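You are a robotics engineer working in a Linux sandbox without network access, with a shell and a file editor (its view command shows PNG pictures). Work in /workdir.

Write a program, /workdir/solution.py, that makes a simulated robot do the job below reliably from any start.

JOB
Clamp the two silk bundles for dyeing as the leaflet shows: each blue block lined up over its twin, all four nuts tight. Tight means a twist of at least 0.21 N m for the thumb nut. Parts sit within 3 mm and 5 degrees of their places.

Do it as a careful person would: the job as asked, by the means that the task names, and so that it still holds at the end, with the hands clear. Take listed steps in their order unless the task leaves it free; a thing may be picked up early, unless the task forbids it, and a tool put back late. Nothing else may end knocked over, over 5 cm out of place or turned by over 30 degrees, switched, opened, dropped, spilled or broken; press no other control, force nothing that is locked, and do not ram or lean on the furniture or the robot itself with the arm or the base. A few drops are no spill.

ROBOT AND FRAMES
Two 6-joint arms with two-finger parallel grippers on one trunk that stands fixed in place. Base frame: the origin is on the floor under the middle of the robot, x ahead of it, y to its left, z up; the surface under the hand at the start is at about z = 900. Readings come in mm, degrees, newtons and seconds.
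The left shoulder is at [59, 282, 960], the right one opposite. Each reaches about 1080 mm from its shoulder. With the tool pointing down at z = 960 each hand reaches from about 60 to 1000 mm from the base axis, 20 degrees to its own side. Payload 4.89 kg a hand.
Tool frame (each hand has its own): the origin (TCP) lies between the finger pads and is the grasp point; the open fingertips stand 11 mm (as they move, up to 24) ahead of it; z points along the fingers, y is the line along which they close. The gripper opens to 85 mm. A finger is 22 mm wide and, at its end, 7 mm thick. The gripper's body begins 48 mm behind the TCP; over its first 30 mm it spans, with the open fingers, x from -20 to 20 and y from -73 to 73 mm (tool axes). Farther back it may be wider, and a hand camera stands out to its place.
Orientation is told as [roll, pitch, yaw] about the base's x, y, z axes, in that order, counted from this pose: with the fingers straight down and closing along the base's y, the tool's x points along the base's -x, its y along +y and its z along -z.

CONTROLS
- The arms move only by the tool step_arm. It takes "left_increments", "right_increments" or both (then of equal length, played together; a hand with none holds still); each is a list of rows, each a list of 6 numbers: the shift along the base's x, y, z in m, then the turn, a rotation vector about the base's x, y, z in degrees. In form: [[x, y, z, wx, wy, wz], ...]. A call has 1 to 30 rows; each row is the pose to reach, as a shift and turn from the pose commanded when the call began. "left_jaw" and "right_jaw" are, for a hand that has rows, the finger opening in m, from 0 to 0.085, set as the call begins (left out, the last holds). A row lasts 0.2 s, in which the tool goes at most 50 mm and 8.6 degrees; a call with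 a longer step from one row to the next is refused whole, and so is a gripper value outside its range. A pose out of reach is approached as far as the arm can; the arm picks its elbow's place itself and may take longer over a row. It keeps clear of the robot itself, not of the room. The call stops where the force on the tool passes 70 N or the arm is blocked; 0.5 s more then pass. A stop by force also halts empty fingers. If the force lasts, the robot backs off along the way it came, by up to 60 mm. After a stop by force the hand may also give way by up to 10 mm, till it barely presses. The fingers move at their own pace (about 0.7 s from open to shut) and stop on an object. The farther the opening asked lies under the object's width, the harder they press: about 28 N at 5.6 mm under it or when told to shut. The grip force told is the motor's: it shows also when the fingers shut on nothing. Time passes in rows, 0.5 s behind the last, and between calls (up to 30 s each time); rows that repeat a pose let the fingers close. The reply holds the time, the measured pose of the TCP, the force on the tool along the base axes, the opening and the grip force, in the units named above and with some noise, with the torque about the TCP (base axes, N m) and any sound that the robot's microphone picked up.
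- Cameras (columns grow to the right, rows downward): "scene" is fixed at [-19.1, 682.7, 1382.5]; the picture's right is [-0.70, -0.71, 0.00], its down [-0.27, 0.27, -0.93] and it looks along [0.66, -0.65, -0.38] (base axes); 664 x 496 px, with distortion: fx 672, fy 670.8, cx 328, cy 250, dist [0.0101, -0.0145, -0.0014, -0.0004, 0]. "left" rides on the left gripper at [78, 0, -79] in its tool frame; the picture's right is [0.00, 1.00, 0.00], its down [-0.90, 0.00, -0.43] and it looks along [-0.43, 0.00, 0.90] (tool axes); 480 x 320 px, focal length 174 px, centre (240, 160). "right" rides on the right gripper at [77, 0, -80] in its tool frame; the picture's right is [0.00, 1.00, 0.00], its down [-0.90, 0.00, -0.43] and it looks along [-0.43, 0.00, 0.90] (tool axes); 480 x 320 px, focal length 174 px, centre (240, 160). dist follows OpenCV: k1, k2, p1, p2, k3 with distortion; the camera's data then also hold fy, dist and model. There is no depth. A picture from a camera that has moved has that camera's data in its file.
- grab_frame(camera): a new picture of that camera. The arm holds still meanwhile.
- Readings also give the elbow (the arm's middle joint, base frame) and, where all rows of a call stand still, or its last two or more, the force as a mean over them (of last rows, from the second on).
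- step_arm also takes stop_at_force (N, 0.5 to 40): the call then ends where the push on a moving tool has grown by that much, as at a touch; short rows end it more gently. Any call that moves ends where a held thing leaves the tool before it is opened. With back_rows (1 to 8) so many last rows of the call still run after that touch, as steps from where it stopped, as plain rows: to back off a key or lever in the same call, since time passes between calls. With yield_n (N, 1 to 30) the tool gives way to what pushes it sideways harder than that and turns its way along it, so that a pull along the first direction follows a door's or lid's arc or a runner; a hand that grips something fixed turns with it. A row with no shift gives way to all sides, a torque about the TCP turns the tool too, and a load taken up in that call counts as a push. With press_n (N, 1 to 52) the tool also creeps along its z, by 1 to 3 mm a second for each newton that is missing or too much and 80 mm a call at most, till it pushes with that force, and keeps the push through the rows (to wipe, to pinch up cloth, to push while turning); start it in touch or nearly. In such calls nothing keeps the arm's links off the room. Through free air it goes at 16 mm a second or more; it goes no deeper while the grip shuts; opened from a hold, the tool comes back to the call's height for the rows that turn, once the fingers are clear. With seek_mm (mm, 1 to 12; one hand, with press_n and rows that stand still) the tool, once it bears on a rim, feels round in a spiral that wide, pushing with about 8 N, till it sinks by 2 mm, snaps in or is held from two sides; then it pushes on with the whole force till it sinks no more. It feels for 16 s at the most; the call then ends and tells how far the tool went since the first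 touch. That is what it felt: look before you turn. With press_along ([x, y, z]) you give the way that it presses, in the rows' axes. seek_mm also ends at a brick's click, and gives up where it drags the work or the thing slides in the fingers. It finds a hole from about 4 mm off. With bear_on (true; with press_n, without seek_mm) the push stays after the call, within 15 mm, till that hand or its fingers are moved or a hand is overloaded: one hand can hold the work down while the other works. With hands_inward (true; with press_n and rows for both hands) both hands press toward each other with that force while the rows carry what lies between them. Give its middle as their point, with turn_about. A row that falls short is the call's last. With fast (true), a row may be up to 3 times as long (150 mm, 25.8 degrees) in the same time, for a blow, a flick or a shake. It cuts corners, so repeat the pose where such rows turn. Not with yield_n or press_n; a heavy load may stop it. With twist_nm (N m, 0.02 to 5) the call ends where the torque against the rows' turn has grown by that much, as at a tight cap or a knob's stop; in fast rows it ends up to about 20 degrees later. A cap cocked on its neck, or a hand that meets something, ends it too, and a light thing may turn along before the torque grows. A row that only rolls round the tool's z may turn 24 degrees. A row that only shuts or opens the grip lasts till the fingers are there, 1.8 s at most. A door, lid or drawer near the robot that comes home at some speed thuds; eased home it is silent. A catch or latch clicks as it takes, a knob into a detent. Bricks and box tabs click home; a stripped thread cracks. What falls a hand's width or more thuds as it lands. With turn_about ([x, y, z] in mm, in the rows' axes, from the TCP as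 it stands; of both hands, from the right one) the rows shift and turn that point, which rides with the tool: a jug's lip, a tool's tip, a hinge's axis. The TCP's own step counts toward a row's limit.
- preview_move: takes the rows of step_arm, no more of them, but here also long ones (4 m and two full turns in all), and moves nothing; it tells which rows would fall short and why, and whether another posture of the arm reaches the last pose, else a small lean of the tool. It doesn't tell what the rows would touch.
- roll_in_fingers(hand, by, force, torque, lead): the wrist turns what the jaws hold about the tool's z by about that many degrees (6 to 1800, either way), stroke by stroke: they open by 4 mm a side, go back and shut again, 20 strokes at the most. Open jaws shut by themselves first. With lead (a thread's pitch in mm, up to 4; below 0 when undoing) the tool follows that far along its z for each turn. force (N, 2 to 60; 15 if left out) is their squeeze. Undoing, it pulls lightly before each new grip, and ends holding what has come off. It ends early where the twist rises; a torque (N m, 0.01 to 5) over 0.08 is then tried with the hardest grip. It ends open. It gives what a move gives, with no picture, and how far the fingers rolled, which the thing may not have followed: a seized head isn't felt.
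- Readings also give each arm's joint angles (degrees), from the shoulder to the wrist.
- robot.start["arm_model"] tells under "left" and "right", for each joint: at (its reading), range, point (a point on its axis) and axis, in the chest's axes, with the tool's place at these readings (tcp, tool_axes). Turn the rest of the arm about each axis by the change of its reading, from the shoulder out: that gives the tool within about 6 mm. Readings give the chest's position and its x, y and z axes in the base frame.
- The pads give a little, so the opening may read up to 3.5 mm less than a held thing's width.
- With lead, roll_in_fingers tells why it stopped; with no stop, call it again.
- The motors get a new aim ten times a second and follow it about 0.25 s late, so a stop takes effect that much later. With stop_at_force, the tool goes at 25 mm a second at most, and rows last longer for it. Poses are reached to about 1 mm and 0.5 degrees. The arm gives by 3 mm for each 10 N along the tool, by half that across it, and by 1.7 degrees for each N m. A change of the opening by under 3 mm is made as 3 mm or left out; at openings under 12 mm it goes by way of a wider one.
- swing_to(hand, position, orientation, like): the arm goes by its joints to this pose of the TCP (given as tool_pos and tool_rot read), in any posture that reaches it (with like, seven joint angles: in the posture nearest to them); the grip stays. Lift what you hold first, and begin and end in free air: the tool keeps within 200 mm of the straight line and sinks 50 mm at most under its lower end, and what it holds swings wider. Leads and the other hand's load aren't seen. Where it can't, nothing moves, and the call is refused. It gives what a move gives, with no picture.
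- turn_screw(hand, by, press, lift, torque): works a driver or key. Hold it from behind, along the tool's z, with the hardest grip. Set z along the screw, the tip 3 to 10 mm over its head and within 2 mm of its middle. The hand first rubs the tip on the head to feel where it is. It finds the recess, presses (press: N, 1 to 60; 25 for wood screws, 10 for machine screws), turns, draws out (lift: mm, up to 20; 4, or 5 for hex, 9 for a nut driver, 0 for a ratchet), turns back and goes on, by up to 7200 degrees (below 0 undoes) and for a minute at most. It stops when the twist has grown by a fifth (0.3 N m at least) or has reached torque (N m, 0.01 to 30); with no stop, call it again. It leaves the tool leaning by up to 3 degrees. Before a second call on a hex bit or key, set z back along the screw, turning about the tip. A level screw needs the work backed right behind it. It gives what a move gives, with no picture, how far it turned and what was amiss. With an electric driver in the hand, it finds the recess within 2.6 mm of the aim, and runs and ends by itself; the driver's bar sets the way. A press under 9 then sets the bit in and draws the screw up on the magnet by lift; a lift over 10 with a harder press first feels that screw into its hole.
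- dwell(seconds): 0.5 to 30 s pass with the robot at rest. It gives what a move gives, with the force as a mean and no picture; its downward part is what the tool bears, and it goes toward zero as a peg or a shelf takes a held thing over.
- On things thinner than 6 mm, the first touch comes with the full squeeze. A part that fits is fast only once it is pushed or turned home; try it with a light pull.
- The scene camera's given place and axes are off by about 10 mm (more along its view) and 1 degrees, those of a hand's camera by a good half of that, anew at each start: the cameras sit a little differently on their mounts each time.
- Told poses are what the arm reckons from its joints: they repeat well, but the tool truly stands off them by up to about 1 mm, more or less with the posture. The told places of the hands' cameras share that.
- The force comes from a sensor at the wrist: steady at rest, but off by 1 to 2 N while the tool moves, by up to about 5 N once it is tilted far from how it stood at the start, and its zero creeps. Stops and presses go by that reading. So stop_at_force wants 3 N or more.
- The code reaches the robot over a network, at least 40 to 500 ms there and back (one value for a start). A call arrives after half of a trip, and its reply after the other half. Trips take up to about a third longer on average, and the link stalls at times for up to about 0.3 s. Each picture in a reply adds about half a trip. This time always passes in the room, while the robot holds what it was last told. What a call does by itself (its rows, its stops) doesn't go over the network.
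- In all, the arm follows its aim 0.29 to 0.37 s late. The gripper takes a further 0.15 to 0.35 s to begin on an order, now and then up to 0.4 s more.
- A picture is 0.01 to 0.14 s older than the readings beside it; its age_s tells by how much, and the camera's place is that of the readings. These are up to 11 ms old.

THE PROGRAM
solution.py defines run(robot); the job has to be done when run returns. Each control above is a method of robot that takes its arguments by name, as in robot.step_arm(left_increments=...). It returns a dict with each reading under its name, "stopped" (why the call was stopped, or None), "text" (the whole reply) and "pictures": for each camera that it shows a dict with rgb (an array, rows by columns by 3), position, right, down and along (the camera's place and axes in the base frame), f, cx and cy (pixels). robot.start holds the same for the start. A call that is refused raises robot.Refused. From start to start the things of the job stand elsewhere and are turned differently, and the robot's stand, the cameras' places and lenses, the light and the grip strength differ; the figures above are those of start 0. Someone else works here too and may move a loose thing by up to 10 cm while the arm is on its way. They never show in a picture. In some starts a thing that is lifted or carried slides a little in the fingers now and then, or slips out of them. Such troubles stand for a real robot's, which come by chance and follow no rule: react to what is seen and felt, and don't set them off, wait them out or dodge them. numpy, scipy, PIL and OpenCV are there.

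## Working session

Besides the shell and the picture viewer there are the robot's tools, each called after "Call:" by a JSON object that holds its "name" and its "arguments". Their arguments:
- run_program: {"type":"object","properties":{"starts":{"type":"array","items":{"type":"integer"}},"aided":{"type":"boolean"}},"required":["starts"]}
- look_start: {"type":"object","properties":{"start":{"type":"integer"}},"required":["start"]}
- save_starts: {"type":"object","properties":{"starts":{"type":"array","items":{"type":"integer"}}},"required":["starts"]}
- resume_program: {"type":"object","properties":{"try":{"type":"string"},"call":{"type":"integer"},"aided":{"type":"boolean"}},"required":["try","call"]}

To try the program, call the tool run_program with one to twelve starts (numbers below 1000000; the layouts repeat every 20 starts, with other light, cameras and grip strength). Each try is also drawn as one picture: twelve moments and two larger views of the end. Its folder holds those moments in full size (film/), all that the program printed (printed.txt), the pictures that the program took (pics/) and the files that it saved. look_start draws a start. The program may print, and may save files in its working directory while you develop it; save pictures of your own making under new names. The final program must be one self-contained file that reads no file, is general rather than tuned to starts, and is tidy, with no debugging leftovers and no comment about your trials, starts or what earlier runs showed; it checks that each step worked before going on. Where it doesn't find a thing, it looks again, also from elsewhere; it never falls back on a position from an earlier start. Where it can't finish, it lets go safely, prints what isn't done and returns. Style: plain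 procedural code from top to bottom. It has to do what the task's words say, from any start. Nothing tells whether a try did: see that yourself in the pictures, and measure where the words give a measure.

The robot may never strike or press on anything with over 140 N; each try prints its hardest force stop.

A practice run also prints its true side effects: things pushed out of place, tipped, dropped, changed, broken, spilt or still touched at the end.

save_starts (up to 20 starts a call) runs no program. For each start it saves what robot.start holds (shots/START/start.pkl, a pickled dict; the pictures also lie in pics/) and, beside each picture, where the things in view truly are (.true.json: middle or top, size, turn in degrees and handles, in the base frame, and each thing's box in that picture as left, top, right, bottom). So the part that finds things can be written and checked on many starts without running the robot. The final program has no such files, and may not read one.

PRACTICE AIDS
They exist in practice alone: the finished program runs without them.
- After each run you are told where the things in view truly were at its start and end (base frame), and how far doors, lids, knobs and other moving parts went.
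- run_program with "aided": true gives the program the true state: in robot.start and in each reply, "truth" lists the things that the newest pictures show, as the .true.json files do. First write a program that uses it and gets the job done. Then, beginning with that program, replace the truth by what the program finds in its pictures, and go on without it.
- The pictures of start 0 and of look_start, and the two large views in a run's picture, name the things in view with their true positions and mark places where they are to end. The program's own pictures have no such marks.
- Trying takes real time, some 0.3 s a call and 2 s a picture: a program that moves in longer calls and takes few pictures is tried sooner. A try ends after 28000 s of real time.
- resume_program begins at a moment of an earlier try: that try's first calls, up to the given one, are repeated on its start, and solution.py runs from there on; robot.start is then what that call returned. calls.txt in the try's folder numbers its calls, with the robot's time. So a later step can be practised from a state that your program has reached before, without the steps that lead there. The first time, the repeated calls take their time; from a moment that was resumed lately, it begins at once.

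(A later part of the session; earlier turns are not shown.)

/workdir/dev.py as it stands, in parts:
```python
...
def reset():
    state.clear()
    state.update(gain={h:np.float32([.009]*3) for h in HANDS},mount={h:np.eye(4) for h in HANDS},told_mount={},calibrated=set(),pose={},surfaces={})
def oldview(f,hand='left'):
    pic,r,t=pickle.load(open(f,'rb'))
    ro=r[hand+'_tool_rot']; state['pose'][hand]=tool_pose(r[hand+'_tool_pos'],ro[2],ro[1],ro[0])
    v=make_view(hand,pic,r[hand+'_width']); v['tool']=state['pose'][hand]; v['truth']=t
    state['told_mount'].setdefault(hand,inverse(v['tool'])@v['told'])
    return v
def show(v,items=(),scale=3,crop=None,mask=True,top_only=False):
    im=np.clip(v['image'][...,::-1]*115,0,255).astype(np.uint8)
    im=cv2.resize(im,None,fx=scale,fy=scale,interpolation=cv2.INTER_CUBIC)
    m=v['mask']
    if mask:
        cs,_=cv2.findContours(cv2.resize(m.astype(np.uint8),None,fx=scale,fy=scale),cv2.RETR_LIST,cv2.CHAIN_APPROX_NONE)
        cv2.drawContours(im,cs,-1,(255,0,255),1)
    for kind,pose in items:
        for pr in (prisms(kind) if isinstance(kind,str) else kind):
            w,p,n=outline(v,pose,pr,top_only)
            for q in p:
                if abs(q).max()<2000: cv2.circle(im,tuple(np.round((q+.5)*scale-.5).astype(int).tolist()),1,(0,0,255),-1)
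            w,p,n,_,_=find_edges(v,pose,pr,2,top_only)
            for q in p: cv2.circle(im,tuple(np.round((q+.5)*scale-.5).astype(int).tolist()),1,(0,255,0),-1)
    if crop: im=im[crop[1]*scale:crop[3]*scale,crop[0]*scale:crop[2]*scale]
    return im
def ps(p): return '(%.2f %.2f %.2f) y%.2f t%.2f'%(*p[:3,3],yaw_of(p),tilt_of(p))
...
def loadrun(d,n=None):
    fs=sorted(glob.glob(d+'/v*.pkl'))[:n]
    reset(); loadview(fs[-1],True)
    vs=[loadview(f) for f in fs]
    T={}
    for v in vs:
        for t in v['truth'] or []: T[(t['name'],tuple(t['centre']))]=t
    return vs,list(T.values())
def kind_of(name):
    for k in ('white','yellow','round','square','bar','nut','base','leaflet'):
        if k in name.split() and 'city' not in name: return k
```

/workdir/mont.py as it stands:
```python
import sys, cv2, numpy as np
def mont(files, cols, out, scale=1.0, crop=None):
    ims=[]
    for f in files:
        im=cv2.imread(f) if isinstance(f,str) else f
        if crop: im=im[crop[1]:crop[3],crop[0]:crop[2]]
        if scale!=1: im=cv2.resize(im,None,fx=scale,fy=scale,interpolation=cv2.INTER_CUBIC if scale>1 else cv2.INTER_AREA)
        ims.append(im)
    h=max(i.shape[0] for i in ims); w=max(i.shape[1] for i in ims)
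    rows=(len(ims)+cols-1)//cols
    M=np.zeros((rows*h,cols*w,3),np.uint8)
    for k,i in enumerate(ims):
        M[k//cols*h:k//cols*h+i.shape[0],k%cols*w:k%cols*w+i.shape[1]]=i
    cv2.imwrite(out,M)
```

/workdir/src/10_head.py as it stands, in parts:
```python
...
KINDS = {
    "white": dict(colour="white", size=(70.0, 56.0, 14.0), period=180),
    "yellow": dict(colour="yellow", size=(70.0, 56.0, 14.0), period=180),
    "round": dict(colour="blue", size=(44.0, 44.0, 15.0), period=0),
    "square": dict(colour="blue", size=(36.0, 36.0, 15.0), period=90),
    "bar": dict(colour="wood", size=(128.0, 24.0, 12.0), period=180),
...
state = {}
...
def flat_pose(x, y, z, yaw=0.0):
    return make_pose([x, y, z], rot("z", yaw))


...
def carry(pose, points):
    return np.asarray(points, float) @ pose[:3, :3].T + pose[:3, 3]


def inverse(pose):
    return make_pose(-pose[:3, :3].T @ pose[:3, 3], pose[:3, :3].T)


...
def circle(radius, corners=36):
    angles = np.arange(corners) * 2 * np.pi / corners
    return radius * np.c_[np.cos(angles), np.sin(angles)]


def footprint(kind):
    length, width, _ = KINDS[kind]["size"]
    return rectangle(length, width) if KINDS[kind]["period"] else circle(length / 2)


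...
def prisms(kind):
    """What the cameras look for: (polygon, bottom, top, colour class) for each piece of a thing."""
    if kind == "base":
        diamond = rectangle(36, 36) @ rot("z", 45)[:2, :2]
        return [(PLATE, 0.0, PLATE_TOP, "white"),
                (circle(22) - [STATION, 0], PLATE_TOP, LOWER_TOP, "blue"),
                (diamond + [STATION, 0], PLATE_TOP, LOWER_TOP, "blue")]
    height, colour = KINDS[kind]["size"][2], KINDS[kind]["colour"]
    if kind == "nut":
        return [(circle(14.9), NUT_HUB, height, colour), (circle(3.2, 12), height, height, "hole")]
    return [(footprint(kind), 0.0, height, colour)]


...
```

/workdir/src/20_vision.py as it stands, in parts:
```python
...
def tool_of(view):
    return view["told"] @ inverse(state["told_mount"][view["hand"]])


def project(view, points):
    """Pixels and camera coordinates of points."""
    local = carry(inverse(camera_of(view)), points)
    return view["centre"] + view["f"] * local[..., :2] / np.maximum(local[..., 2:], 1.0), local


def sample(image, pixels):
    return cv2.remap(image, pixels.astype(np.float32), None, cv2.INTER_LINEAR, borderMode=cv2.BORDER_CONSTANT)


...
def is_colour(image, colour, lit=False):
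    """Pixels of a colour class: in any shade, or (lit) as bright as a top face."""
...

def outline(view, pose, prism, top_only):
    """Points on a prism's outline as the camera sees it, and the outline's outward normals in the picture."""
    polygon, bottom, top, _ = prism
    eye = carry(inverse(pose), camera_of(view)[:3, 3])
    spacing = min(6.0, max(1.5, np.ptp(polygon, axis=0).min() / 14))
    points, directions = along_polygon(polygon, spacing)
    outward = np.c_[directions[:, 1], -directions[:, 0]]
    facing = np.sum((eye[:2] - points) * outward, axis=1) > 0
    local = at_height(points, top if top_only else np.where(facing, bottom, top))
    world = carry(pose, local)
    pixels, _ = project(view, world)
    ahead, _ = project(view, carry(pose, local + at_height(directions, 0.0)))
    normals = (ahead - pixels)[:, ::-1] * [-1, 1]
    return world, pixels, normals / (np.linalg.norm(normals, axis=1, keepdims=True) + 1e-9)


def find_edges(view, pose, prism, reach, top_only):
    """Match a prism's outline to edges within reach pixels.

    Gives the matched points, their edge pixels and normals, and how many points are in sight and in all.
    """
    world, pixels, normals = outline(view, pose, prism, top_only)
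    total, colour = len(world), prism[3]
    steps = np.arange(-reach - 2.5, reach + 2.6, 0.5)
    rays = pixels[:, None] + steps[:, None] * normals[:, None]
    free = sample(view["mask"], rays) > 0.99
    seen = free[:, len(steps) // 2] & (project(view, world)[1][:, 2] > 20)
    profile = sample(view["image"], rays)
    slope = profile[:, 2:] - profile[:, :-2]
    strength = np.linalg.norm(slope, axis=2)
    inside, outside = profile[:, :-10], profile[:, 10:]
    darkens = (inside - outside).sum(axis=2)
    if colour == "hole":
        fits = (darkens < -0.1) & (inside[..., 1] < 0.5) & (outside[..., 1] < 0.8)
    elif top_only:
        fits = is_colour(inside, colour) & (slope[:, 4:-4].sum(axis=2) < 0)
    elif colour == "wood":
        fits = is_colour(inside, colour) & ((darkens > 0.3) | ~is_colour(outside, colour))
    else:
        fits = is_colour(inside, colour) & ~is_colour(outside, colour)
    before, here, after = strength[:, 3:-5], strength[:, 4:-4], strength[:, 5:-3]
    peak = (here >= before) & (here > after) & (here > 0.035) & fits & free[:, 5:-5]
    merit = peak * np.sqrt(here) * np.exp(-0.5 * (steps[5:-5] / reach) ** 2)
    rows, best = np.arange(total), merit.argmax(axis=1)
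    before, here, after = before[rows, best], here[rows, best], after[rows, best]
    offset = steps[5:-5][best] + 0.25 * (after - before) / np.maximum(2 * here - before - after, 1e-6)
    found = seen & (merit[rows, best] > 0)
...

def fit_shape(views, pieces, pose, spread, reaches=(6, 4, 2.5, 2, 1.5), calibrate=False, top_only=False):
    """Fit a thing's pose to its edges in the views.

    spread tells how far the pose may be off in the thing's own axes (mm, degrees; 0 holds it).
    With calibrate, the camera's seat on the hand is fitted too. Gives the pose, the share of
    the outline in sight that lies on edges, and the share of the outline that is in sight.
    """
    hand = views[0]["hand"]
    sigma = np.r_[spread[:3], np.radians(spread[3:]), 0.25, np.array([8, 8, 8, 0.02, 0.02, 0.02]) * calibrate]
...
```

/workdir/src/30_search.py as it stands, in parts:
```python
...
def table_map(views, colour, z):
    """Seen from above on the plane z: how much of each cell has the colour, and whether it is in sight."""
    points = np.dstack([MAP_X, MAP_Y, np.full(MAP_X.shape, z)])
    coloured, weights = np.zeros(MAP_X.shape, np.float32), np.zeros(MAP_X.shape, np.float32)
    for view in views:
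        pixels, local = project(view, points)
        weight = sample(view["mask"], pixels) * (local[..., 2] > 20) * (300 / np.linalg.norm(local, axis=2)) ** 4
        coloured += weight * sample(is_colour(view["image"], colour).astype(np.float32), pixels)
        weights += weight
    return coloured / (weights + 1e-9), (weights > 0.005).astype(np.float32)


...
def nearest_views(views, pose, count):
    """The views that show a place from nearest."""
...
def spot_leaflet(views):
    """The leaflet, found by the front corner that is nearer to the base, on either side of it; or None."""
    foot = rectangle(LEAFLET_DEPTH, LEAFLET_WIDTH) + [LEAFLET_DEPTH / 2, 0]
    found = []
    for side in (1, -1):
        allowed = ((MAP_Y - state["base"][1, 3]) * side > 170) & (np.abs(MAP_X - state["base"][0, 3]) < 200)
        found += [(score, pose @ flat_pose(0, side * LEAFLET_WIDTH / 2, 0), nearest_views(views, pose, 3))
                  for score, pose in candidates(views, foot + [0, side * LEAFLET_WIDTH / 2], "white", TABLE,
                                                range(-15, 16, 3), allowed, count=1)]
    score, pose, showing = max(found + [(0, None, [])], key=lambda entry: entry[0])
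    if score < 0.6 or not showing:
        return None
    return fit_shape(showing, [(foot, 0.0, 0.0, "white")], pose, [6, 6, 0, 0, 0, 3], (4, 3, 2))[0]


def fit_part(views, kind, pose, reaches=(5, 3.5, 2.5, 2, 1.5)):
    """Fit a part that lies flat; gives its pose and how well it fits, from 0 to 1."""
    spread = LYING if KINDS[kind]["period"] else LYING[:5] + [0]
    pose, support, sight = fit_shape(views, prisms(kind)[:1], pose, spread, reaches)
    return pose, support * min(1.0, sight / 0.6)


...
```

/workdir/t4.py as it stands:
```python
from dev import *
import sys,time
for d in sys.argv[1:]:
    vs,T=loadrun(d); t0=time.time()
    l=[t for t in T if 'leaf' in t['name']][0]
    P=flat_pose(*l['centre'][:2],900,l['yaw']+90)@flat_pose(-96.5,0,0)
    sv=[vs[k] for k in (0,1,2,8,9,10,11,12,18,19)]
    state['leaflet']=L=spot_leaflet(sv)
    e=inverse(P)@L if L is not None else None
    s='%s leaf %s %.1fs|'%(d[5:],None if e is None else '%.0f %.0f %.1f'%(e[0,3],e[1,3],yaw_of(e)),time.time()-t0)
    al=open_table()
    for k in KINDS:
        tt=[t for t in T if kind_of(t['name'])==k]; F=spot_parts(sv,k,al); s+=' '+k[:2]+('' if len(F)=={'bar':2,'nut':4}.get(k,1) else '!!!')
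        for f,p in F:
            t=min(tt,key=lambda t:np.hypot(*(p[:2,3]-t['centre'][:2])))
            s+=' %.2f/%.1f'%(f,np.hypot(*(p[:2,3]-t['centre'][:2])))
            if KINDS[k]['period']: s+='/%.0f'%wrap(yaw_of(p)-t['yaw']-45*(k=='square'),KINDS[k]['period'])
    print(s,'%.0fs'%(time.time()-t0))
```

Call:
{"name": "run_program", "arguments": {"starts": [103,104,105,107,110,111,113,114,117,119], "aided": true}}

```text
start 103: the program ran to its end; ended at 69 s after 44 calls; force stops 0; side effects: none; picture: runs/014_start103/film.png
truly, at the start (base frame, mm): dye clamp base middle [626.0, -43.0, 936.0], turned -79.0 degrees; white silk bundle middle [693.0, -272.0, 907.0], turned -146.0 degrees; round resist block middle [774.0, -182.0, 907.0], turned 101.0 degrees; clamp bar middle [802.0, 80.0, 906.0], turned 91.0 degrees; yellow silk bundle middle [641.0, 227.0, 907.0], turned 146.0 degrees; square resist block middle [737.0, 243.0, 907.0], turned -119.0 degrees; clamp bar middle [805.0, -66.0, 906.0], turned -90.0 degrees; thumb nut middle [754.0, 151.0, 908.0], turned 114.0 degrees; thumb nut middle [754.0, -103.0, 908.0], turned -50.0 degrees; thumb nut middle [610.0, -258.0, 908.0], turned 23.0 degrees; thumb nut middle [743.0, 75.0, 908.0], turned -52.0 degrees
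truly, at the end (base frame, mm): dye clamp base middle [626.0, -43.0, 936.0], turned -79.0 degrees; white silk bundle middle [693.0, -272.0, 907.0], turned -146.0 degrees; round resist block middle [774.0, -182.0, 907.0], turned 101.0 degrees; clamp bar middle [802.0, 80.0, 906.0], turned 91.0 degrees; yellow silk bundle middle [641.0, 227.0, 907.0], turned 146.0 degrees; square resist block middle [737.0, 243.0, 907.0], turned -119.0 degrees; clamp bar middle [805.0, -66.0, 906.0], turned -90.0 degrees; thumb nut middle [754.0, 151.0, 908.0], turned 114.0 degrees; thumb nut middle [754.0, -103.0, 908.0], turned -50.0 degrees; thumb nut middle [610.0, -258.0, 908.0], turned 23.0 degrees; thumb nut middle [743.0, 75.0, 908.0], turned -52.0 degrees; dyeing leaflet middle [707.0, -551.0, 1033.0], turned -92.0 degrees

start 104: the program ran to its end; ended at 85 s after 44 calls; force stops 0; side effects: none; picture: runs/014_start104/film.png
truly, at the start (base frame, mm): dye clamp base middle [655.0, -30.0, 936.0], turned -90.0 degrees; white silk bundle middle [637.0, -249.0, 907.0], turned -143.0 degrees; round resist block middle [744.0, -301.0, 907.0], turned 92.0 degrees; clamp bar middle [767.0, 38.0, 906.0], turned -64.0 degrees; yellow silk bundle middle [622.0, 196.0, 907.0], turned -26.0 degrees; square resist block middle [734.0, 212.0, 907.0], turned 11.0 degrees; clamp bar middle [783.0, -130.0, 906.0], turned -106.0 degrees; thumb nut middle [604.0, 328.0, 908.0], turned -68.0 degrees; thumb nut middle [565.0, 69.0, 908.0], turned -26.0 degrees; thumb nut middle [780.0, -236.0, 908.0], turned 54.0 degrees; thumb nut middle [585.0, -333.0, 908.0], turned 75.0 degrees
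truly, at the end (base frame, mm): dye clamp base middle [655.0, -30.0, 936.0], turned -90.0 degrees; white silk bundle middle [637.0, -249.0, 907.0], turned -143.0 degrees; round resist block middle [744.0, -301.0, 907.0], turned 92.0 degrees; clamp bar middle [767.0, 38.0, 906.0], turned -64.0 degrees; yellow silk bundle middle [622.0, 196.0, 907.0], turned -26.0 degrees; square resist block middle [734.0, 212.0, 907.0], turned 11.0 degrees; clamp bar middle [783.0, -130.0, 906.0], turned -106.0 degrees; thumb nut middle [604.0, 328.0, 908.0], turned -68.0 degrees; thumb nut middle [565.0, 69.0, 908.0], turned -26.0 degrees; thumb nut middle [780.0, -236.0, 908.0], turned 54.0 degrees; thumb nut middle [585.0, -333.0, 908.0], turned 75.0 degrees; dyeing leaflet middle [729.0, -550.0, 1033.0], turned -90.0 degrees

start 105: the program ran to its end; ended at 82 s after 44 calls; force stops 0; side effects: none; picture: runs/014_start105/film.png
truly, at the start (base frame, mm): dye clamp base middle [550.0, -89.0, 936.0], turned -89.0 degrees; white silk bundle middle [508.0, -310.0, 907.0], turned -82.0 degrees; round resist block middle [584.0, -295.0, 907.0], turned 6.0 degrees; clamp bar middle [679.0, -8.0, 906.0], turned -73.0 degrees; yellow silk bundle middle [521.0, 174.0, 907.0], turned -133.0 degrees; square resist block middle [674.0, 200.0, 907.0], turned -74.0 degrees; clamp bar middle [702.0, -175.0, 906.0], turned -95.0 degrees; thumb nut middle [646.0, -113.0, 908.0], turned -34.0 degrees; thumb nut middle [521.0, 290.0, 908.0], turned -153.0 degrees; thumb nut middle [647.0, 134.0, 908.0], turned 173.0 degrees; thumb nut middle [676.0, -315.0, 908.0], turned -30.0 degrees; dyeing leaflet middle [619.0, -593.0, 1033.0], turned -92.0 degrees
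truly, at the end (base frame, mm): dye clamp base middle [550.0, -89.0, 936.0], turned -89.0 degrees; white silk bundle middle [508.0, -310.0, 907.0], turned -82.0 degrees; round resist block middle [584.0, -295.0, 907.0], turned 6.0 degrees; clamp bar middle [679.0, -8.0, 906.0], turned -73.0 degrees; yellow silk bundle middle [521.0, 174.0, 907.0], turned -133.0 degrees; square resist block middle [674.0, 200.0, 907.0], turned -74.0 degrees; clamp bar middle [702.0, -175.0, 906.0], turned -95.0 degrees; thumb nut middle [646.0, -113.0, 908.0], turned -34.0 degrees; thumb nut middle [521.0, 290.0, 908.0], turned -153.0 degrees; thumb nut middle [647.0, 134.0, 908.0], turned 173.0 degrees; thumb nut middle [676.0, -315.0, 908.0], turned -30.0 degrees; dyeing leaflet middle [619.0, -593.0, 1033.0], turned -92.0 degrees

start 107: the program ran to its end; ended at 68 s after 44 calls; force stops 0; side effects: none; picture: runs/014_start107/film.png
truly, at the start (base frame, mm): dye clamp base middle [604.0, -71.0, 936.0], turned -90.0 degrees; white silk bundle middle [553.0, -324.0, 907.0], turned -102.0 degrees; round resist block middle [681.0, -282.0, 907.0], turned -65.0 degrees; clamp bar middle [706.0, -109.0, 906.0], turned -96.0 degrees; yellow silk bundle middle [534.0, 160.0, 907.0], turned 123.0 degrees; square resist block middle [661.0, 220.0, 907.0], turned -81.0 degrees; clamp bar middle [682.0, -354.0, 906.0], turned -8.0 degrees; thumb nut middle [621.0, 128.0, 908.0], turned -148.0 degrees; thumb nut middle [517.0, -137.0, 908.0], turned 159.0 degrees; thumb nut middle [703.0, 102.0, 908.0], turned -156.0 degrees; thumb nut middle [517.0, -248.0, 908.0], turned 148.0 degrees; dyeing leaflet middle [679.0, -600.0, 1033.0], turned -90.0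 degrees
truly, at the end (base frame, mm): dye clamp base middle [604.0, -71.0, 936.0], turned -90.0 degrees; white silk bundle middle [553.0, -324.0, 907.0], turned -102.0 degrees; round resist block middle [681.0, -282.0, 907.0], turned -65.0 degrees; clamp bar middle [706.0, -109.0, 906.0], turned -96.0 degrees; yellow silk bundle middle [534.0, 160.0, 907.0], turned 123.0 degrees; square resist block middle [661.0, 220.0, 907.0], turned -81.0 degrees; clamp bar middle [682.0, -354.0, 906.0], turned -8.0 degrees; thumb nut middle [621.0, 128.0, 908.0], turned -148.0 degrees; thumb nut middle [517.0, -137.0, 908.0], turned 159.0 degrees; thumb nut middle [703.0, 102.0, 908.0], turned -156.0 degrees; thumb nut middle [517.0, -248.0, 908.0], turned 148.0 degrees; dyeing leaflet middle [679.0, -600.0, 1033.0], turned -90.0 degrees; orange city block middle [577.0, 665.0, 912.0], turned -10.0 degrees; grey city block middle [673.0, 666.0, 912.0], turned 82.0 degrees

start 110: the program ran to its end; ended at 80 s after 44 calls; force stops 0; side effects: none; picture: runs/014_start110/film.png
truly, at the start (base frame, mm): dye clamp base middle [573.0, -68.0, 936.0], turned -86.0 degrees; white silk bundle middle [565.0, -324.0, 907.0], turned 4.0 degrees; round resist block middle [705.0, -330.0, 907.0], turned -70.0 degrees; clamp bar middle [751.0, -44.0, 906.0], turned -94.0 degrees; yellow silk bundle middle [592.0, 254.0, 907.0], turned 116.0 degrees; square resist block middle [718.0, 174.0, 907.0], turned -33.0 degrees; clamp bar middle [759.0, -213.0, 906.0], turned 92.0 degrees; thumb nut middle [680.0, -37.0, 908.0], turned -51.0 degrees; thumb nut middle [688.0, -105.0, 908.0], turned 176.0 degrees; thumb nut middle [680.0, -164.0, 908.0],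 turned -56.0 degrees; thumb nut middle [706.0, -257.0, 908.0], turned -81.0 degrees; dyeing leaflet middle [646.0, -586.0, 1033.0], turned -89.0 degrees
truly, at the end (base frame, mm): dye clamp base middle [573.0, -68.0, 936.0], turned -86.0 degrees; white silk bundle middle [565.0, -324.0, 907.0], turned 4.0 degrees; round resist block middle [705.0, -330.0, 907.0], turned -70.0 degrees; clamp bar middle [751.0, -44.0, 906.0], turned -94.0 degrees; yellow silk bundle middle [592.0, 254.0, 907.0], turned 116.0 degrees; square resist block middle [718.0, 174.0, 907.0], turned -33.0 degrees; clamp bar middle [759.0, -213.0, 906.0], turned 92.0 degrees; thumb nut middle [680.0, -37.0, 908.0], turned -51.0 degrees; thumb nut middle [688.0, -105.0, 908.0], turned 176.0 degrees; thumb nut middle [680.0, -164.0, 908.0], turned -56.0 degrees; thumb nut middle [706.0, -257.0, 908.0], turned -81.0 degrees; dyeing leaflet middle [646.0, -586.0, 1033.0], turned -89.0 degrees; orange city block middle [577.0, 665.0, 912.0], turned -10.0 degrees; grey city block middle [673.0, 666.0, 912.0], turned 82.0 degrees

start 111: the program ran to its end; ended at 72 s after 44 calls; force stops 0; side effects: none; picture: runs/014_start111/film.png
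truly, at the start (base frame, mm): dye clamp base middle [711.0, 18.0, 936.0], turned -85.0 degrees; white silk bundle middle [696.0, -222.0, 907.0], turned 10.0 degrees; round resist block middle [840.0, -276.0, 907.0], turned 1.0 degrees; clamp bar middle [825.0, 52.0, 906.0], turned -99.0 degrees; yellow silk bundle middle [680.0, 263.0, 907.0], turned 60.0 degrees; square resist block middle [835.0, 172.0, 907.0], turned 52.0 degrees; clamp bar middle [826.0, -101.0, 906.0], turned 81.0 degrees; thumb nut middle [832.0, 280.0, 908.0], turned -80.0 degrees; thumb nut middle [613.0, 92.0, 908.0], turned -112.0 degrees; thumb nut middle [619.0, -200.0, 908.0], turned -131.0 degrees; thumb nut middle [832.0, -211.0, 908.0], turned 94.0 degrees
truly, at the end (base frame, mm): dye clamp base middle [711.0, 18.0, 936.0], turned -85.0 degrees; white silk bundle middle [696.0, -222.0, 907.0], turned 10.0 degrees; round resist block middle [840.0, -276.0, 907.0], turned 1.0 degrees; clamp bar middle [825.0, 52.0, 906.0], turned -99.0 degrees; yellow silk bundle middle [680.0, 263.0, 907.0], turned 60.0 degrees; square resist block middle [835.0, 172.0, 907.0], turned 52.0 degrees; clamp bar middle [826.0, -101.0, 906.0], turned 81.0 degrees; thumb nut middle [832.0, 280.0, 908.0], turned -80.0 degrees; thumb nut middle [613.0, 92.0, 908.0], turned -112.0 degrees; thumb nut middle [619.0, -200.0, 908.0], turned -131.0 degrees; thumb nut middle [832.0, -211.0, 908.0], turned 94.0 degrees; dyeing leaflet middle [776.0, -541.0, 1033.0], turned -90.0 degrees

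start 113: the program ran to its end; ended at 69 s after 44 calls; force stops 0; side effects: none; picture: runs/014_start113/film.png
truly, at the start (base frame, mm): dye clamp base middle [655.0, 20.0, 936.0], turned -90.0 degrees; white silk bundle middle [655.0, -200.0, 907.0], turned 132.0 degrees; round resist block middle [779.0, -192.0, 907.0], turned -115.0 degrees; clamp bar middle [771.0, 360.0, 906.0], turned -80.0 degrees; yellow silk bundle middle [655.0, 351.0, 907.0], turned 167.0 degrees; square resist block middle [782.0, 136.0, 907.0], turned -17.0 degrees; clamp bar middle [798.0, -60.0, 906.0], turned -89.0 degrees; thumb nut middle [798.0, 233.0, 908.0], turned 148.0 degrees; thumb nut middle [708.0, 220.0, 908.0], turned 57.0 degrees; thumb nut middle [741.0, -104.0, 908.0], turned 162.0 degrees; thumb nut middle [773.0, 54.0, 908.0], turned 49.0 degrees; dyeing leaflet middle [692.0, -494.0, 1033.0], turned -84.0 degrees
truly, at the end (base frame, mm): dye clamp base middle [655.0, 20.0, 936.0], turned -90.0 degrees; white silk bundle middle [655.0, -200.0, 907.0], turned 132.0 degrees; round resist block middle [779.0, -192.0, 907.0], turned -115.0 degrees; clamp bar middle [771.0, 360.0, 906.0], turned -80.0 degrees; yellow silk bundle middle [655.0, 351.0, 907.0], turned 167.0 degrees; square resist block middle [782.0, 136.0, 907.0], turned -17.0 degrees; clamp bar middle [798.0, -60.0, 906.0], turned -89.0 degrees; thumb nut middle [798.0, 233.0, 908.0], turned 148.0 degrees; thumb nut middle [708.0, 220.0, 908.0], turned 57.0 degrees; thumb nut middle [741.0, -104.0, 908.0], turned 162.0 degrees; thumb nut middle [773.0, 54.0, 908.0], turned 49.0 degrees; dyeing leaflet middle [692.0, -494.0, 1033.0], turned -84.0 degrees

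start 114: the program ran to its end; ended at 76 s after 44 calls; force stops 0; side effects: none; picture: runs/014_start114/film.png
truly, at the start (base frame, mm): dye clamp base middle [585.0, 19.0, 936.0], turned 87.0 degrees; white silk bundle middle [541.0, -266.0, 907.0], turned 63.0 degrees; round resist block middle [638.0, -257.0, 907.0], turned 3.0 degrees; clamp bar middle [748.0, 39.0, 906.0], turned 91.0 degrees; yellow silk bundle middle [588.0, 300.0, 907.0], turned 62.0 degrees; square resist block middle [699.0, 187.0, 907.0], turned 74.0 degrees; clamp bar middle [708.0, -110.0, 906.0], turned -110.0 degrees; thumb nut middle [687.0, 89.0, 908.0], turned 18.0 degrees; thumb nut middle [687.0, 22.0, 908.0], turned -102.0 degrees; thumb nut middle [619.0, -196.0, 908.0], turned -97.0 degrees; thumb nut middle [701.0, -259.0, 908.0], turned 2.0 degrees; dyeing leaflet middle [679.0, -550.0, 1033.0], turned -90.0 degrees
truly, at the end (base frame, mm): dye clamp base middle [585.0, 19.0, 936.0], turned 87.0 degrees; white silk bundle middle [541.0, -266.0, 907.0], turned 63.0 degrees; round resist block middle [638.0, -257.0, 907.0], turned 3.0 degrees; clamp bar middle [748.0, 39.0, 906.0], turned 91.0 degrees; yellow silk bundle middle [588.0, 300.0, 907.0], turned 62.0 degrees; square resist block middle [699.0, 187.0, 907.0], turned 74.0 degrees; clamp bar middle [708.0, -110.0, 906.0], turned -110.0 degrees; thumb nut middle [687.0, 89.0, 908.0], turned 18.0 degrees; thumb nut middle [687.0, 22.0, 908.0], turned -102.0 degrees; thumb nut middle [619.0, -196.0, 908.0], turned -97.0 degrees; thumb nut middle [701.0, -259.0, 908.0], turned 2.0 degrees; dyeing leaflet middle [679.0, -550.0, 1033.0], turned -90.0 degrees

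start 117: the program ran to its end; ended at 72 s after 44 calls; force stops 0; side effects: none; picture: runs/014_start117/film.png
truly, at the start (base frame, mm): dye clamp base middle [629.0, -17.0, 936.0], turned -88.0 degrees; white silk bundle middle [582.0, -273.0, 907.0], turned 88.0 degrees; round resist block middle [768.0, -294.0, 907.0], turned 163.0 degrees; clamp bar middle [734.0, 153.0, 906.0], turned 100.0 degrees; yellow silk bundle middle [609.0, 288.0, 907.0], turned -127.0 degrees; square resist block middle [775.0, 282.0, 907.0], turned -49.0 degrees; clamp bar middle [803.0, -143.0, 906.0], turned -95.0 degrees; thumb nut middle [672.0, 186.0, 908.0], turned 12.0 degrees; thumb nut middle [744.0, 5.0, 908.0], turned -108.0 degrees; thumb nut middle [716.0, -46.0, 908.0], turned -87.0 degrees; thumb nut middle [728.0, -133.0, 908.0], turned 104.0 degrees; dyeing leaflet middle [692.0, -553.0, 1033.0], turned -93.0 degrees
truly, at the end (base frame, mm): dye clamp base middle [629.0, -17.0, 936.0], turned -88.0 degrees; white silk bundle middle [582.0, -273.0, 907.0], turned 88.0 degrees; round resist block middle [768.0, -294.0, 907.0], turned 163.0 degrees; clamp bar middle [734.0, 153.0, 906.0], turned 100.0 degrees; yellow silk bundle middle [609.0, 288.0, 907.0], turned -127.0 degrees; square resist block middle [775.0, 282.0, 907.0], turned -49.0 degrees; clamp bar middle [803.0, -143.0, 906.0], turned -95.0 degrees; thumb nut middle [672.0, 186.0, 908.0], turned 12.0 degrees; thumb nut middle [744.0, 5.0, 908.0], turned -108.0 degrees; thumb nut middle [716.0, -46.0, 908.0], turned -87.0 degrees; thumb nut middle [728.0, -133.0, 908.0], turned 104.0 degrees; dyeing leaflet middle [692.0, -553.0, 1033.0], turned -93.0 degrees

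start 119: the program ran to its end; ended at 68 s after 44 calls; force stops 0; side effects: none; picture: runs/014_start119/film.png
truly, at the start (base frame, mm): dye clamp base middle [655.0, 20.0, 936.0], turned -90.0 degrees; white silk bundle middle [617.0, -213.0, 907.0], turned -138.0 degrees; round resist block middle [710.0, -225.0, 907.0], turned -64.0 degrees; clamp bar middle [773.0, 118.0, 906.0], turned -54.0 degrees; yellow silk bundle middle [619.0, 339.0, 907.0], turned -60.0 degrees; square resist block middle [698.0, 239.0, 907.0], turned -40.0 degrees; clamp bar middle [784.0, -107.0, 906.0], turned -91.0 degrees; thumb nut middle [790.0, 276.0, 908.0], turned -174.0 degrees; thumb nut middle [742.0, 21.0, 908.0], turned 95.0 degrees; thumb nut middle [568.0, -91.0, 908.0], turned -164.0 degrees; thumb nut middle [773.0, -235.0, 908.0], turned -108.0 degrees; dyeing leaflet middle [685.0, -488.0, 1033.0], turned -92.0 degrees
truly, at the end (base frame, mm): dye clamp base middle [655.0, 20.0, 936.0], turned -90.0 degrees; white silk bundle middle [617.0, -213.0, 907.0], turned -138.0 degrees; round resist block middle [710.0, -225.0, 907.0], turned -64.0 degrees; clamp bar middle [773.0, 118.0, 906.0], turned -54.0 degrees; yellow silk bundle middle [619.0, 339.0, 907.0], turned -60.0 degrees; square resist block middle [698.0, 239.0, 907.0], turned -40.0 degrees; clamp bar middle [784.0, -107.0, 906.0], turned -91.0 degrees; thumb nut middle [790.0, 276.0, 908.0], turned -174.0 degrees; thumb nut middle [742.0, 21.0, 908.0], turned 95.0 degrees; thumb nut middle [568.0, -91.0, 908.0], turned -164.0 degrees; thumb nut middle [773.0, -235.0, 908.0], turned -108.0 degrees; dyeing leaflet middle [685.0, -488.0, 1033.0], turned -92.0 degrees
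```

```bash
cd /workdir; ls runs | tail -15; grep -h calib runs/014*/log.txt | cut -c12-; cat > t5.py <<'E'
from dev import *
from mont import mont
import sys
ims=[]
for d in sys.argv[1:]:
    vs,T=loadrun(d)
    for t in T:
        if kind_of(t['name'])=='bar':
            P=flat_pose(*t['centre'][:2],900,t['yaw']); v=nearest_views(vs[:3]+vs[8:13]+vs[18:],P,1)[0]
            px,_=project(v,carry(P,[[u,0,12] for u in range(-40,41,4)])); c=np.median(sample(v['image'],px[None])[0],0)
            print(d[9:],v['hand'],c,'%.2f %.2f'%(c[0]/c[1],c[2]/c[1]),'fit %.2f'%fit_part([v],'bar',P)[1])
E
python t5.py runs/013* runs/014*
```

```text
012_start0
013_start12
013_start18
013_start2
013_start8
014_start103
014_start104
014_start105
014_start107
014_start110
014_start111
014_start113
014_start114
014_start117
014_start119
 calib left True (626.7 -43.4 900.0) y-79.3 t0.0 [-4.62 -7.58 -2.72] [0.05 0.4  1.03]
 calib right True (625.9 -42.8 900.0) y-79.1 t0.0 [ 0.87  6.61 -8.79] [ 0.1  -0.13 -0.16]
 calib left True (655.0 -29.7 900.0) y-90.1 t0.0 [-0.55 -3.18  5.89] [-0.33 -0.03  0.09]
 calib right True (655.7 -29.6 900.0) y-90.0 t0.0 [-1.48 -1.98  6.08] [ 0.15 -0.08  0.07]
 calib left True (549.9 -89.1 900.0) y-89.1 t0.0 [-1.13 -3.63  0.58] [0.12 0.11 0.57]
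 calib right True (550.2 -89.6 900.0) y-89.1 t0.0 [-3.99  1.53 -1.62] [0.32 0.48 0.35]
 calib left True (603.6 -70.9 900.0) y-89.7 t0.0 [1.62 0.07 4.35] [ 0.15 -0.11  0.34]
 calib right True (603.7 -70.7 900.0) y-89.7 t0.0 [3.73 1.26 3.38] [-0.24  0.16 -0.06]
 calib left True (573.1 -67.1 900.0) y-86.1 t0.0 [-8.68  1.88 -9.53] [-0.58  0.53 -0.34]
 calib right True (572.9 -67.7 900.0) y-86.1 t0.0 [ 0.16  4.36 -4.96] [-0.72 -0.22 -0.41]
 calib left True (710.1 17.7 900.0) y-85.5 t0.0 [-5.42 -7.76 -4.05] [ 0.15  0.21 -0.72]
 calib right True (710.8 18.5 900.0) y-85.4 t0.0 [-3.33  5.61 -2.66] [-0.3  -0.45  0.45]
 calib left True (654.6 20.4 900.0) y-90.0 t0.0 [0.44 3.82 7.22] [-0.85  0.23  0.22]
 calib right True (654.7 21.3 900.0) y-89.9 t0.0 [-0.46  3.43  0.71] [ 0.04 -0.04  0.16]
 calib left True (585.8 18.5 900.0) y87.4 t0.0 [-3.2   1.25 -3.69] [-0.12  0.14 -0.23]
 calib right True (585.2 18.7 900.0) y87.4 t0.0 [ -4.6   -1.99 -22.51] [ 0.14  0.28 -0.35]
 calib left True (628.2 -16.8 900.0) y-87.9 t0.0 [ 2.48  0.44 -0.59] [-0.05 -0.48 -0.56]
 calib right True (628.8 -16.5 900.0) y-87.8 t0.0 [-0.02 -0.42  6.88] [-0.12  0.17 -0.74]
 calib left True (655.5 20.5 900.0) y-90.0 t0.0 [-2.13 -3.04 -5.8 ] [ 0.27  0.43 -0.05]
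 calib right True (654.7 19.8 900.0) y-90.1 t0.0 [1.87 0.48 0.85] [ 0.61 -0.07  0.47]
start12 right [1.89 1.67 1.32] 1.13 0.79 fit 0.77
start12 right [1.85 1.64 1.3 ] 1.13 0.79 fit 0.91
start18 left [2.   1.79 1.41] 1.12 0.79 fit 0.96
start18 right [1.88 1.69 1.32] 1.12 0.78 fit 0.79
start2 left [1.85 1.66 1.32] 1.12 0.80 fit 0.86
start2 left [1.76 1.57 1.24] 1.12 0.79 fit 0.67
start8 left [1.79 1.59 1.24] 1.13 0.79 fit 0.93
start8 right [1.87 1.67 1.34] 1.12 0.80 fit 0.61
start103 left [1.92 1.7  1.33] 1.13 0.78 fit 0.61
start103 right [1.89 1.69 1.37] 1.12 0.81 fit 0.30
start104 left [1.76 1.57 1.23] 1.12 0.78 fit 0.97
start104 right [1.89 1.69 1.36] 1.12 0.80 fit 0.66
start105 left [1.81 1.61 1.28] 1.13 0.80 fit 0.97
start105 right [1.89 1.68 1.33] 1.12 0.79 fit 0.61
start107 right [1.89 1.68 1.32] 1.13 0.79 fit 0.81
start107 right [1.61 1.41 1.08] 1.14 0.76 fit 0.99
start110 right [1.9  1.71 1.35] 1.11 0.79 fit 0.80
start110 right [1.89 1.69 1.32] 1.12 0.78 fit 0.13
start111 left [1.82 1.62 1.29] 1.12 0.79 fit 0.94
start111 right [1.84 1.65 1.3 ] 1.12 0.79 fit 0.89
start113 left [1.84 1.63 1.26] 1.13 0.77 fit 0.89
start113 right [1.85 1.65 1.29] 1.13 0.78 fit 0.58
start114 left [1.89 1.69 1.34] 1.12 0.79 fit 0.61
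start114 right [2.04 1.81 1.44] 1.13 0.80 fit 0.69
start117 left [1.85 1.65 1.28] 1.12 0.77 fit 0.90
start117 right [1.93 1.72 1.35] 1.12 0.78 fit 0.79
start119 left [1.88 1.66 1.3 ] 1.13 0.78 fit 0.85
start119 right [1.93 1.71 1.36] 1.12 0.79 fit 0.26
```

```bash
cd /workdir; sed -i 's/is_colour(view\["image"\], colour).astype/is_colour(view["image"], colour, colour == "wood").astype/' src/30_search.py; cat > t5.py <<'E'
from dev import *
from mont import mont
import sys
ims=[]
for d in sys.argv[1:]:
    vs,T=loadrun(d)
    for t in T:
        if kind_of(t['name'])=='bar':
            P=flat_pose(*t['centre'][:2],900,t['yaw']); v=nearest_views(vs[:3]+vs[8:13]+vs[18:],P,1)[0]
            px,_=project(v,P[:3,3]); u,w=np.clip(px,[70,30],[410,290]).astype(int)
            Q,f=fit_part([v],'bar',P)
            ims.append(show(v,[('bar',Q)],5,(u-70,w-30,u+70,w+30)))
mont(ims,2,'v/a.png')
E
python t5.py runs/014_start1{03,10,19}
```

```text
(no output)
```

View /workdir/v/a.png

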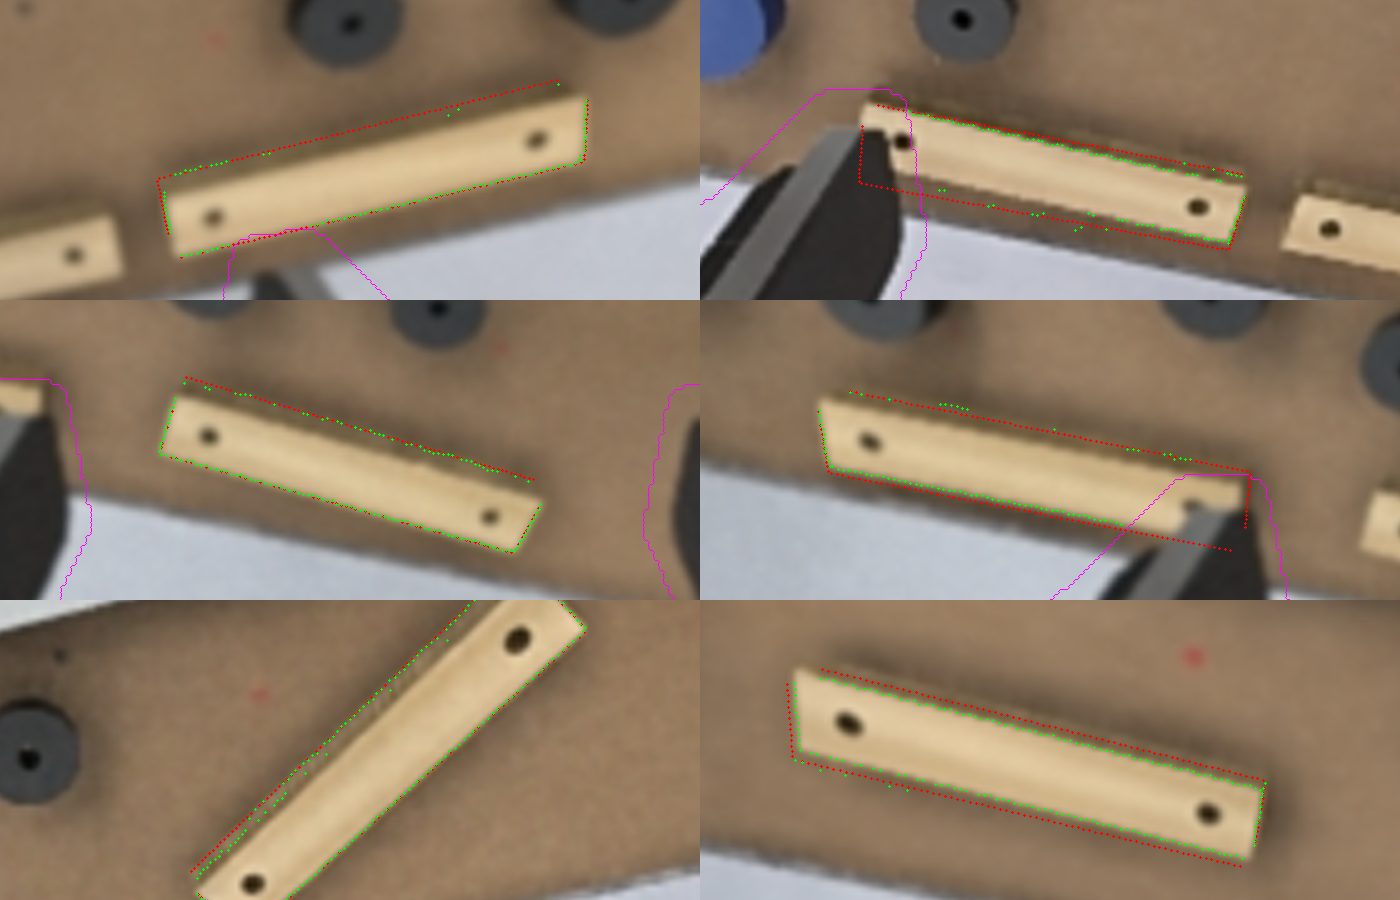

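```bash
cd /workdir; python - <<'E'
p='/workdir/src/20_vision.py'; s=open(p).read()
s=s.replace('''    elif top_only:
        fits = is_colour(inside, colour) & (slope[:, 4:-4].sum(axis=2) < 0)
    elif colour == "wood":
        fits = is_colour(inside, colour) & ((darkens > 0.3) | ~is_colour(outside, colour))
''','''    elif bottom == top and colour in PALE:
        fits = is_colour(inside, colour, True) & (slope[:, 4:-4].sum(axis=2) < 0)
''')
s=s.replace('fits = (darkens < -0.1) & (inside[..., 1] < 0.5) & (outside[..., 1] < 0.8)','fits = (darkens < -0.1) & (inside[..., 1] < 0.75 * outside[..., 1])')
s=s.replace('total, colour = len(world), prism[3]','total, (_, bottom, top, colour) = len(world), prism')
s=s.replace(', top_only=False','').replace(', top_only','').replace('top if top_only else np.where','np.where')
open(p,'w').write(s)
p='/workdir/src/10_head.py'; s=open(p).read()
s=s.replace('''    return [(footprint(kind), 0.0, height, colour)]
''','''    if kind == "bar":
        return [(footprint(kind), height, height, colour)] + [(circle(4, 12) + [x, 0], height, height, "hole") for x in (-50, 50)]
    return [(footprint(kind), height if colour in PALE else 0.0, height, colour)]
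''').replace('RIVAL = ','PALE = ("white", "yellow", "wood")  # parts that show best by their lit top face\nRIVAL = ')
open(p,'w').write(s)
p='/workdir/src/30_search.py'; s=open(p).read()
s=s.replace('[(foot, 0.0, 0.0, "white")]','[(foot, 0.0, 0.5, "white")]')
open(p,'w').write(s)
p='/workdir/dev.py'; s=open(p).read()
s=s.replace(',top_only=False','').replace(',top_only','')
open(p,'w').write(s)
E
python t4.py runs/013* runs/014*; cat > t6.py <<'E'
from dev import *
from mont import mont
reset(); state.update(pickle.load(open('st0.pkl','rb')))
ims=[]
for k in ('white','round','bar','nut'):
    for st in ('held','over','done'):
        v=oldview(f'runs/005_start0/{k}_{st}.pkl'); tool=tool_of(v)
        tt=[t for t in v['truth'] if kind_of(t['name'])==k]; t=min(tt,key=lambda t:np.linalg.norm(np.array(t['centre'])-tool[:3,3]))
        P=flat_pose(*t['centre'][:2],t['centre'][2]-KINDS[k]['size'][2]/2,t['yaw'])
        Q,s,g=fit_shape([v],prisms(k),P@flat_pose(1.5,-1,1,0),[5,5,3,2,2,3 if KINDS[k]['period'] else 0])
        print(k,st,'tool',ps(tool),'true',ps(P),'fit',ps(Q),'%.2f %.2f'%(s,g),'rel',(inverse(tool)@Q)[:3,3])
        ims.append(show(v,[(k,Q)],2,(90,60,390,280)))
mont(ims,3,'v/a.png')
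E
python t6.py
```

```text
013_start12 leaf 0 -3 0.3 1.0s| wh 0.99/0.6/-0 ye 0.98/0.7/0 ro 1.00/0.6 sq 0.96/0.2/-0 ba 0.99/0.6/0 0.99/0.5/-0 nu 1.00/0.6 1.00/1.0 1.00/0.7 0.95/0.2 5s
013_start18 leaf 1 -3 0.0 1.0s| wh 0.99/0.3/0 ye 0.81/0.7/0 ro 1.00/2.0 sq 0.94/0.8/-1 ba 0.99/1.1/0 0.99/0.3/0 nu 1.00/0.9 0.98/0.4 0.98/0.4 0.82/0.6 4s
013_start2 leaf 1 -3 0.2 1.0s| wh 0.98/0.6/0 ye 0.89/0.6/-0 ro 0.98/0.3 sq 0.97/1.2/-1 ba!!! 1.00/0.6/0 1.00/0.4/0 0.64/69.6/-3 nu 1.00/0.7 1.00/0.6 0.99/0.8 0.98/0.8 4s
013_start8 leaf 0 -4 -0.1 0.9s| wh 0.99/0.7/1 ye 0.81/1.0/0 ro 0.95/1.6 sq 0.84/0.7/0 ba 0.94/1.0/-0 0.84/0.5/1 nu 1.00/1.8 0.81/0.4 0.78/1.5 0.74/1.2 4s
014_start103 leaf 2 -4 0.4 0.9s| wh 0.94/1.5/0 ye 0.80/1.1/-0 ro 1.00/0.3 sq 0.76/1.1/-0 ba!!! 0.99/0.9/-0 0.99/0.9/-0 0.72/70.5/2 nu 1.00/0.7 1.00/0.7 1.00/0.2 0.97/0.8 4s
014_start104 leaf 2 -3 0.0 0.9s| wh 0.78/0.9/-0 ye 0.84/0.4/-0 ro 0.91/0.9 sq 0.87/1.1/-0 ba 0.99/0.3/0 0.99/0.6/-0 nu 1.00/1.1 0.95/0.2 0.70/1.4 0.66/0.9 4s
014_start105 leaf 1 -2 0.0 1.0s| wh 1.00/0.5/-0 ye 0.93/1.0/-0 ro 0.98/0.2 sq 0.98/0.0/-0 ba 0.99/0.3/-0 0.99/0.1/-0 nu 1.00/1.1 1.00/0.6 1.00/0.9 1.00/0.4 5s
014_start107 leaf 1 -3 -0.0 1.0s| wh 0.96/0.8/-0 ye 0.80/0.7/0 ro 1.00/0.8 sq 0.97/0.7/-0 ba 1.00/0.5/0 0.86/0.1/-0 nu!!! 1.00/0.1 1.00/0.9 0.96/0.4 5s
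014_start110 leaf 2 -2 0.1 1.0s| wh 1.00/0.7/0 ye 0.94/1.2/0 ro 1.00/0.9 sq 0.95/1.7/0 ba 1.00/1.2/0 1.00/0.7/-0 nu 1.00/1.8 1.00/1.2 1.00/0.9 0.73/1.1 5s
014_start111 leaf 1 -3 0.1 1.0s| wh 1.00/1.1/0 ye 0.85/1.2/0 ro 0.96/0.5 sq 0.96/0.5/-0 ba 0.99/0.4/0 0.99/0.7/0 nu 1.00/0.5 0.92/0.4 0.74/0.8 0.66/0.5 4s
014_start113 leaf 1 -2 0.1 1.0s| wh 0.78/0.9/-0 ye 1.00/1.2/1 ro 1.00/1.7 sq 0.98/0.4/-0 ba 0.98/1.1/0 0.98/1.1/0 nu 1.00/1.0 0.99/1.1 0.97/0.9 0.96/0.6 5s
014_start114 leaf 1 -2 -0.1 1.0s| wh 0.97/0.7/-0 ye 0.95/0.2/1 ro 1.00/0.9 sq 0.94/0.1/-0 ba 0.99/0.2/-0 0.99/0.2/-0 nu 1.00/0.8 1.00/0.5 0.91/1.0 0.70/1.1 5s
014_start117 leaf 2 -2 -0.1 0.9s| wh 0.95/0.3/0 ye 0.92/0.6/-0 ro 0.98/1.0 sq 0.94/1.8/1 ba 0.99/0.8/-0 0.99/1.0/0 nu 1.00/0.7 1.00/1.3 1.00/0.3 1.00/1.4 4s
014_start119 leaf -1 -3 -0.2 1.0s| wh 0.84/1.0/-0 ye 0.92/1.3/0 ro 0.87/0.7 sq 0.87/2.3/0 ba 1.00/1.1/-1 0.88/1.7/-0 nu 0.94/0.9 0.94/0.2 0.89/2.2 0.81/1.0 5s
white held tool (582.84 -146.00 1030.13) y-20.08 t0.32 true (584.00 -147.00 1007.00) y-20.00 t0.00 fit (585.02 -146.60 1005.45) y-20.22 t1.41 0.96 0.70 rel [-2.34  0.08 24.68]
white over tool (605.19 156.08 955.90) y-90.09 t0.02 true (605.00 154.00 933.00) y-90.00 t0.00 fit (604.59 153.47 931.08) y-91.51 t1.71 0.58 0.70 rel [-2.62 -0.61 24.82]
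white done tool (605.22 155.87 1029.81) y-90.10 t0.05 true (605.00 154.00 921.00) y-90.00 t0.00 fit (605.57 154.08 919.62) y-90.00 t1.17 1.00 1.00 rel [ -1.78   0.27 110.2 ]
round held tool (693.45 -169.85 1029.54) y-90.08 t0.19 true (693.00 -171.00 1004.50) y-180.00 t0.00 fit (693.25 -171.03 1003.72) y-180.00 t0.65 1.00 0.67 rel [-1.21 -0.28 25.82]
round over tool (605.15 156.02 971.77) y-90.09 t0.22 true (605.00 155.00 946.50) y-180.00 t0.00 fit (605.10 155.32 946.01) y180.00 t0.11 0.71 0.67 rel [-0.74 -0.15 25.76]
round done tool (604.97 155.53 1029.76) y-90.08 t0.23 true (605.00 155.00 934.50) y-180.00 t0.00 fit (605.52 154.37 933.78) y-180.00 t0.35 0.94 1.00 rel [-1.33  0.2  95.98]
bar held tool (755.08 145.81 1029.58) y-90.08 t0.23 true (755.00 145.00 1003.00) y-90.00 t0.00 fit (754.97 144.97 1002.83) y-89.63 t0.49 0.72 0.64 rel [-0.88 -0.22 26.75]
bar over tool (605.48 156.29 1004.10) y-90.07 t0.22 true (605.00 155.00 978.00) y-90.00 t0.00 fit (604.93 154.92 976.84) y-90.09 t0.74 0.36 0.70 rel [-1.41 -0.65 27.25]
bar done tool (604.59 156.11 1029.68) y-90.07 t0.23 true (604.00 155.00 950.00) y-90.00 t0.00 fit (604.59 155.39 950.82) y-89.57 t1.31 0.42 1.00 rel [-0.84 -0.28 78.86]
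nut held tool (733.61 378.77 1029.90) y-0.11 t0.22 true (734.00 378.00 1004.00) y92.00 t0.00 fit (735.58 378.58 1002.19) y92.00 t0.59 1.00 0.73 rel [-2.04 -0.27 27.71]
nut over tool (604.75 205.71 1004.44) y-0.13 t0.18 true (605.00 205.00 978.00) y92.00 t0.00 fit (606.72 205.59 976.96) y92.00 t0.35 0.80 0.73 rel [-2.03 -0.18 27.48]Traceback (most recent call last):
  File "/workdir/t6.py", line 7, in <module>
    v=oldview(f'runs/005_start0/{k}_{st}.pkl'); tool=tool_of(v)
  File "/workdir/dev.py", line 9, in oldview
    pic,r,t=pickle.load(open(f,'rb'))
                        ~~~~^^^^^^^^
FileNotFoundError: [Errno 2] No such file or directory: 'runs/005_start0/nut_done.pkl'
```

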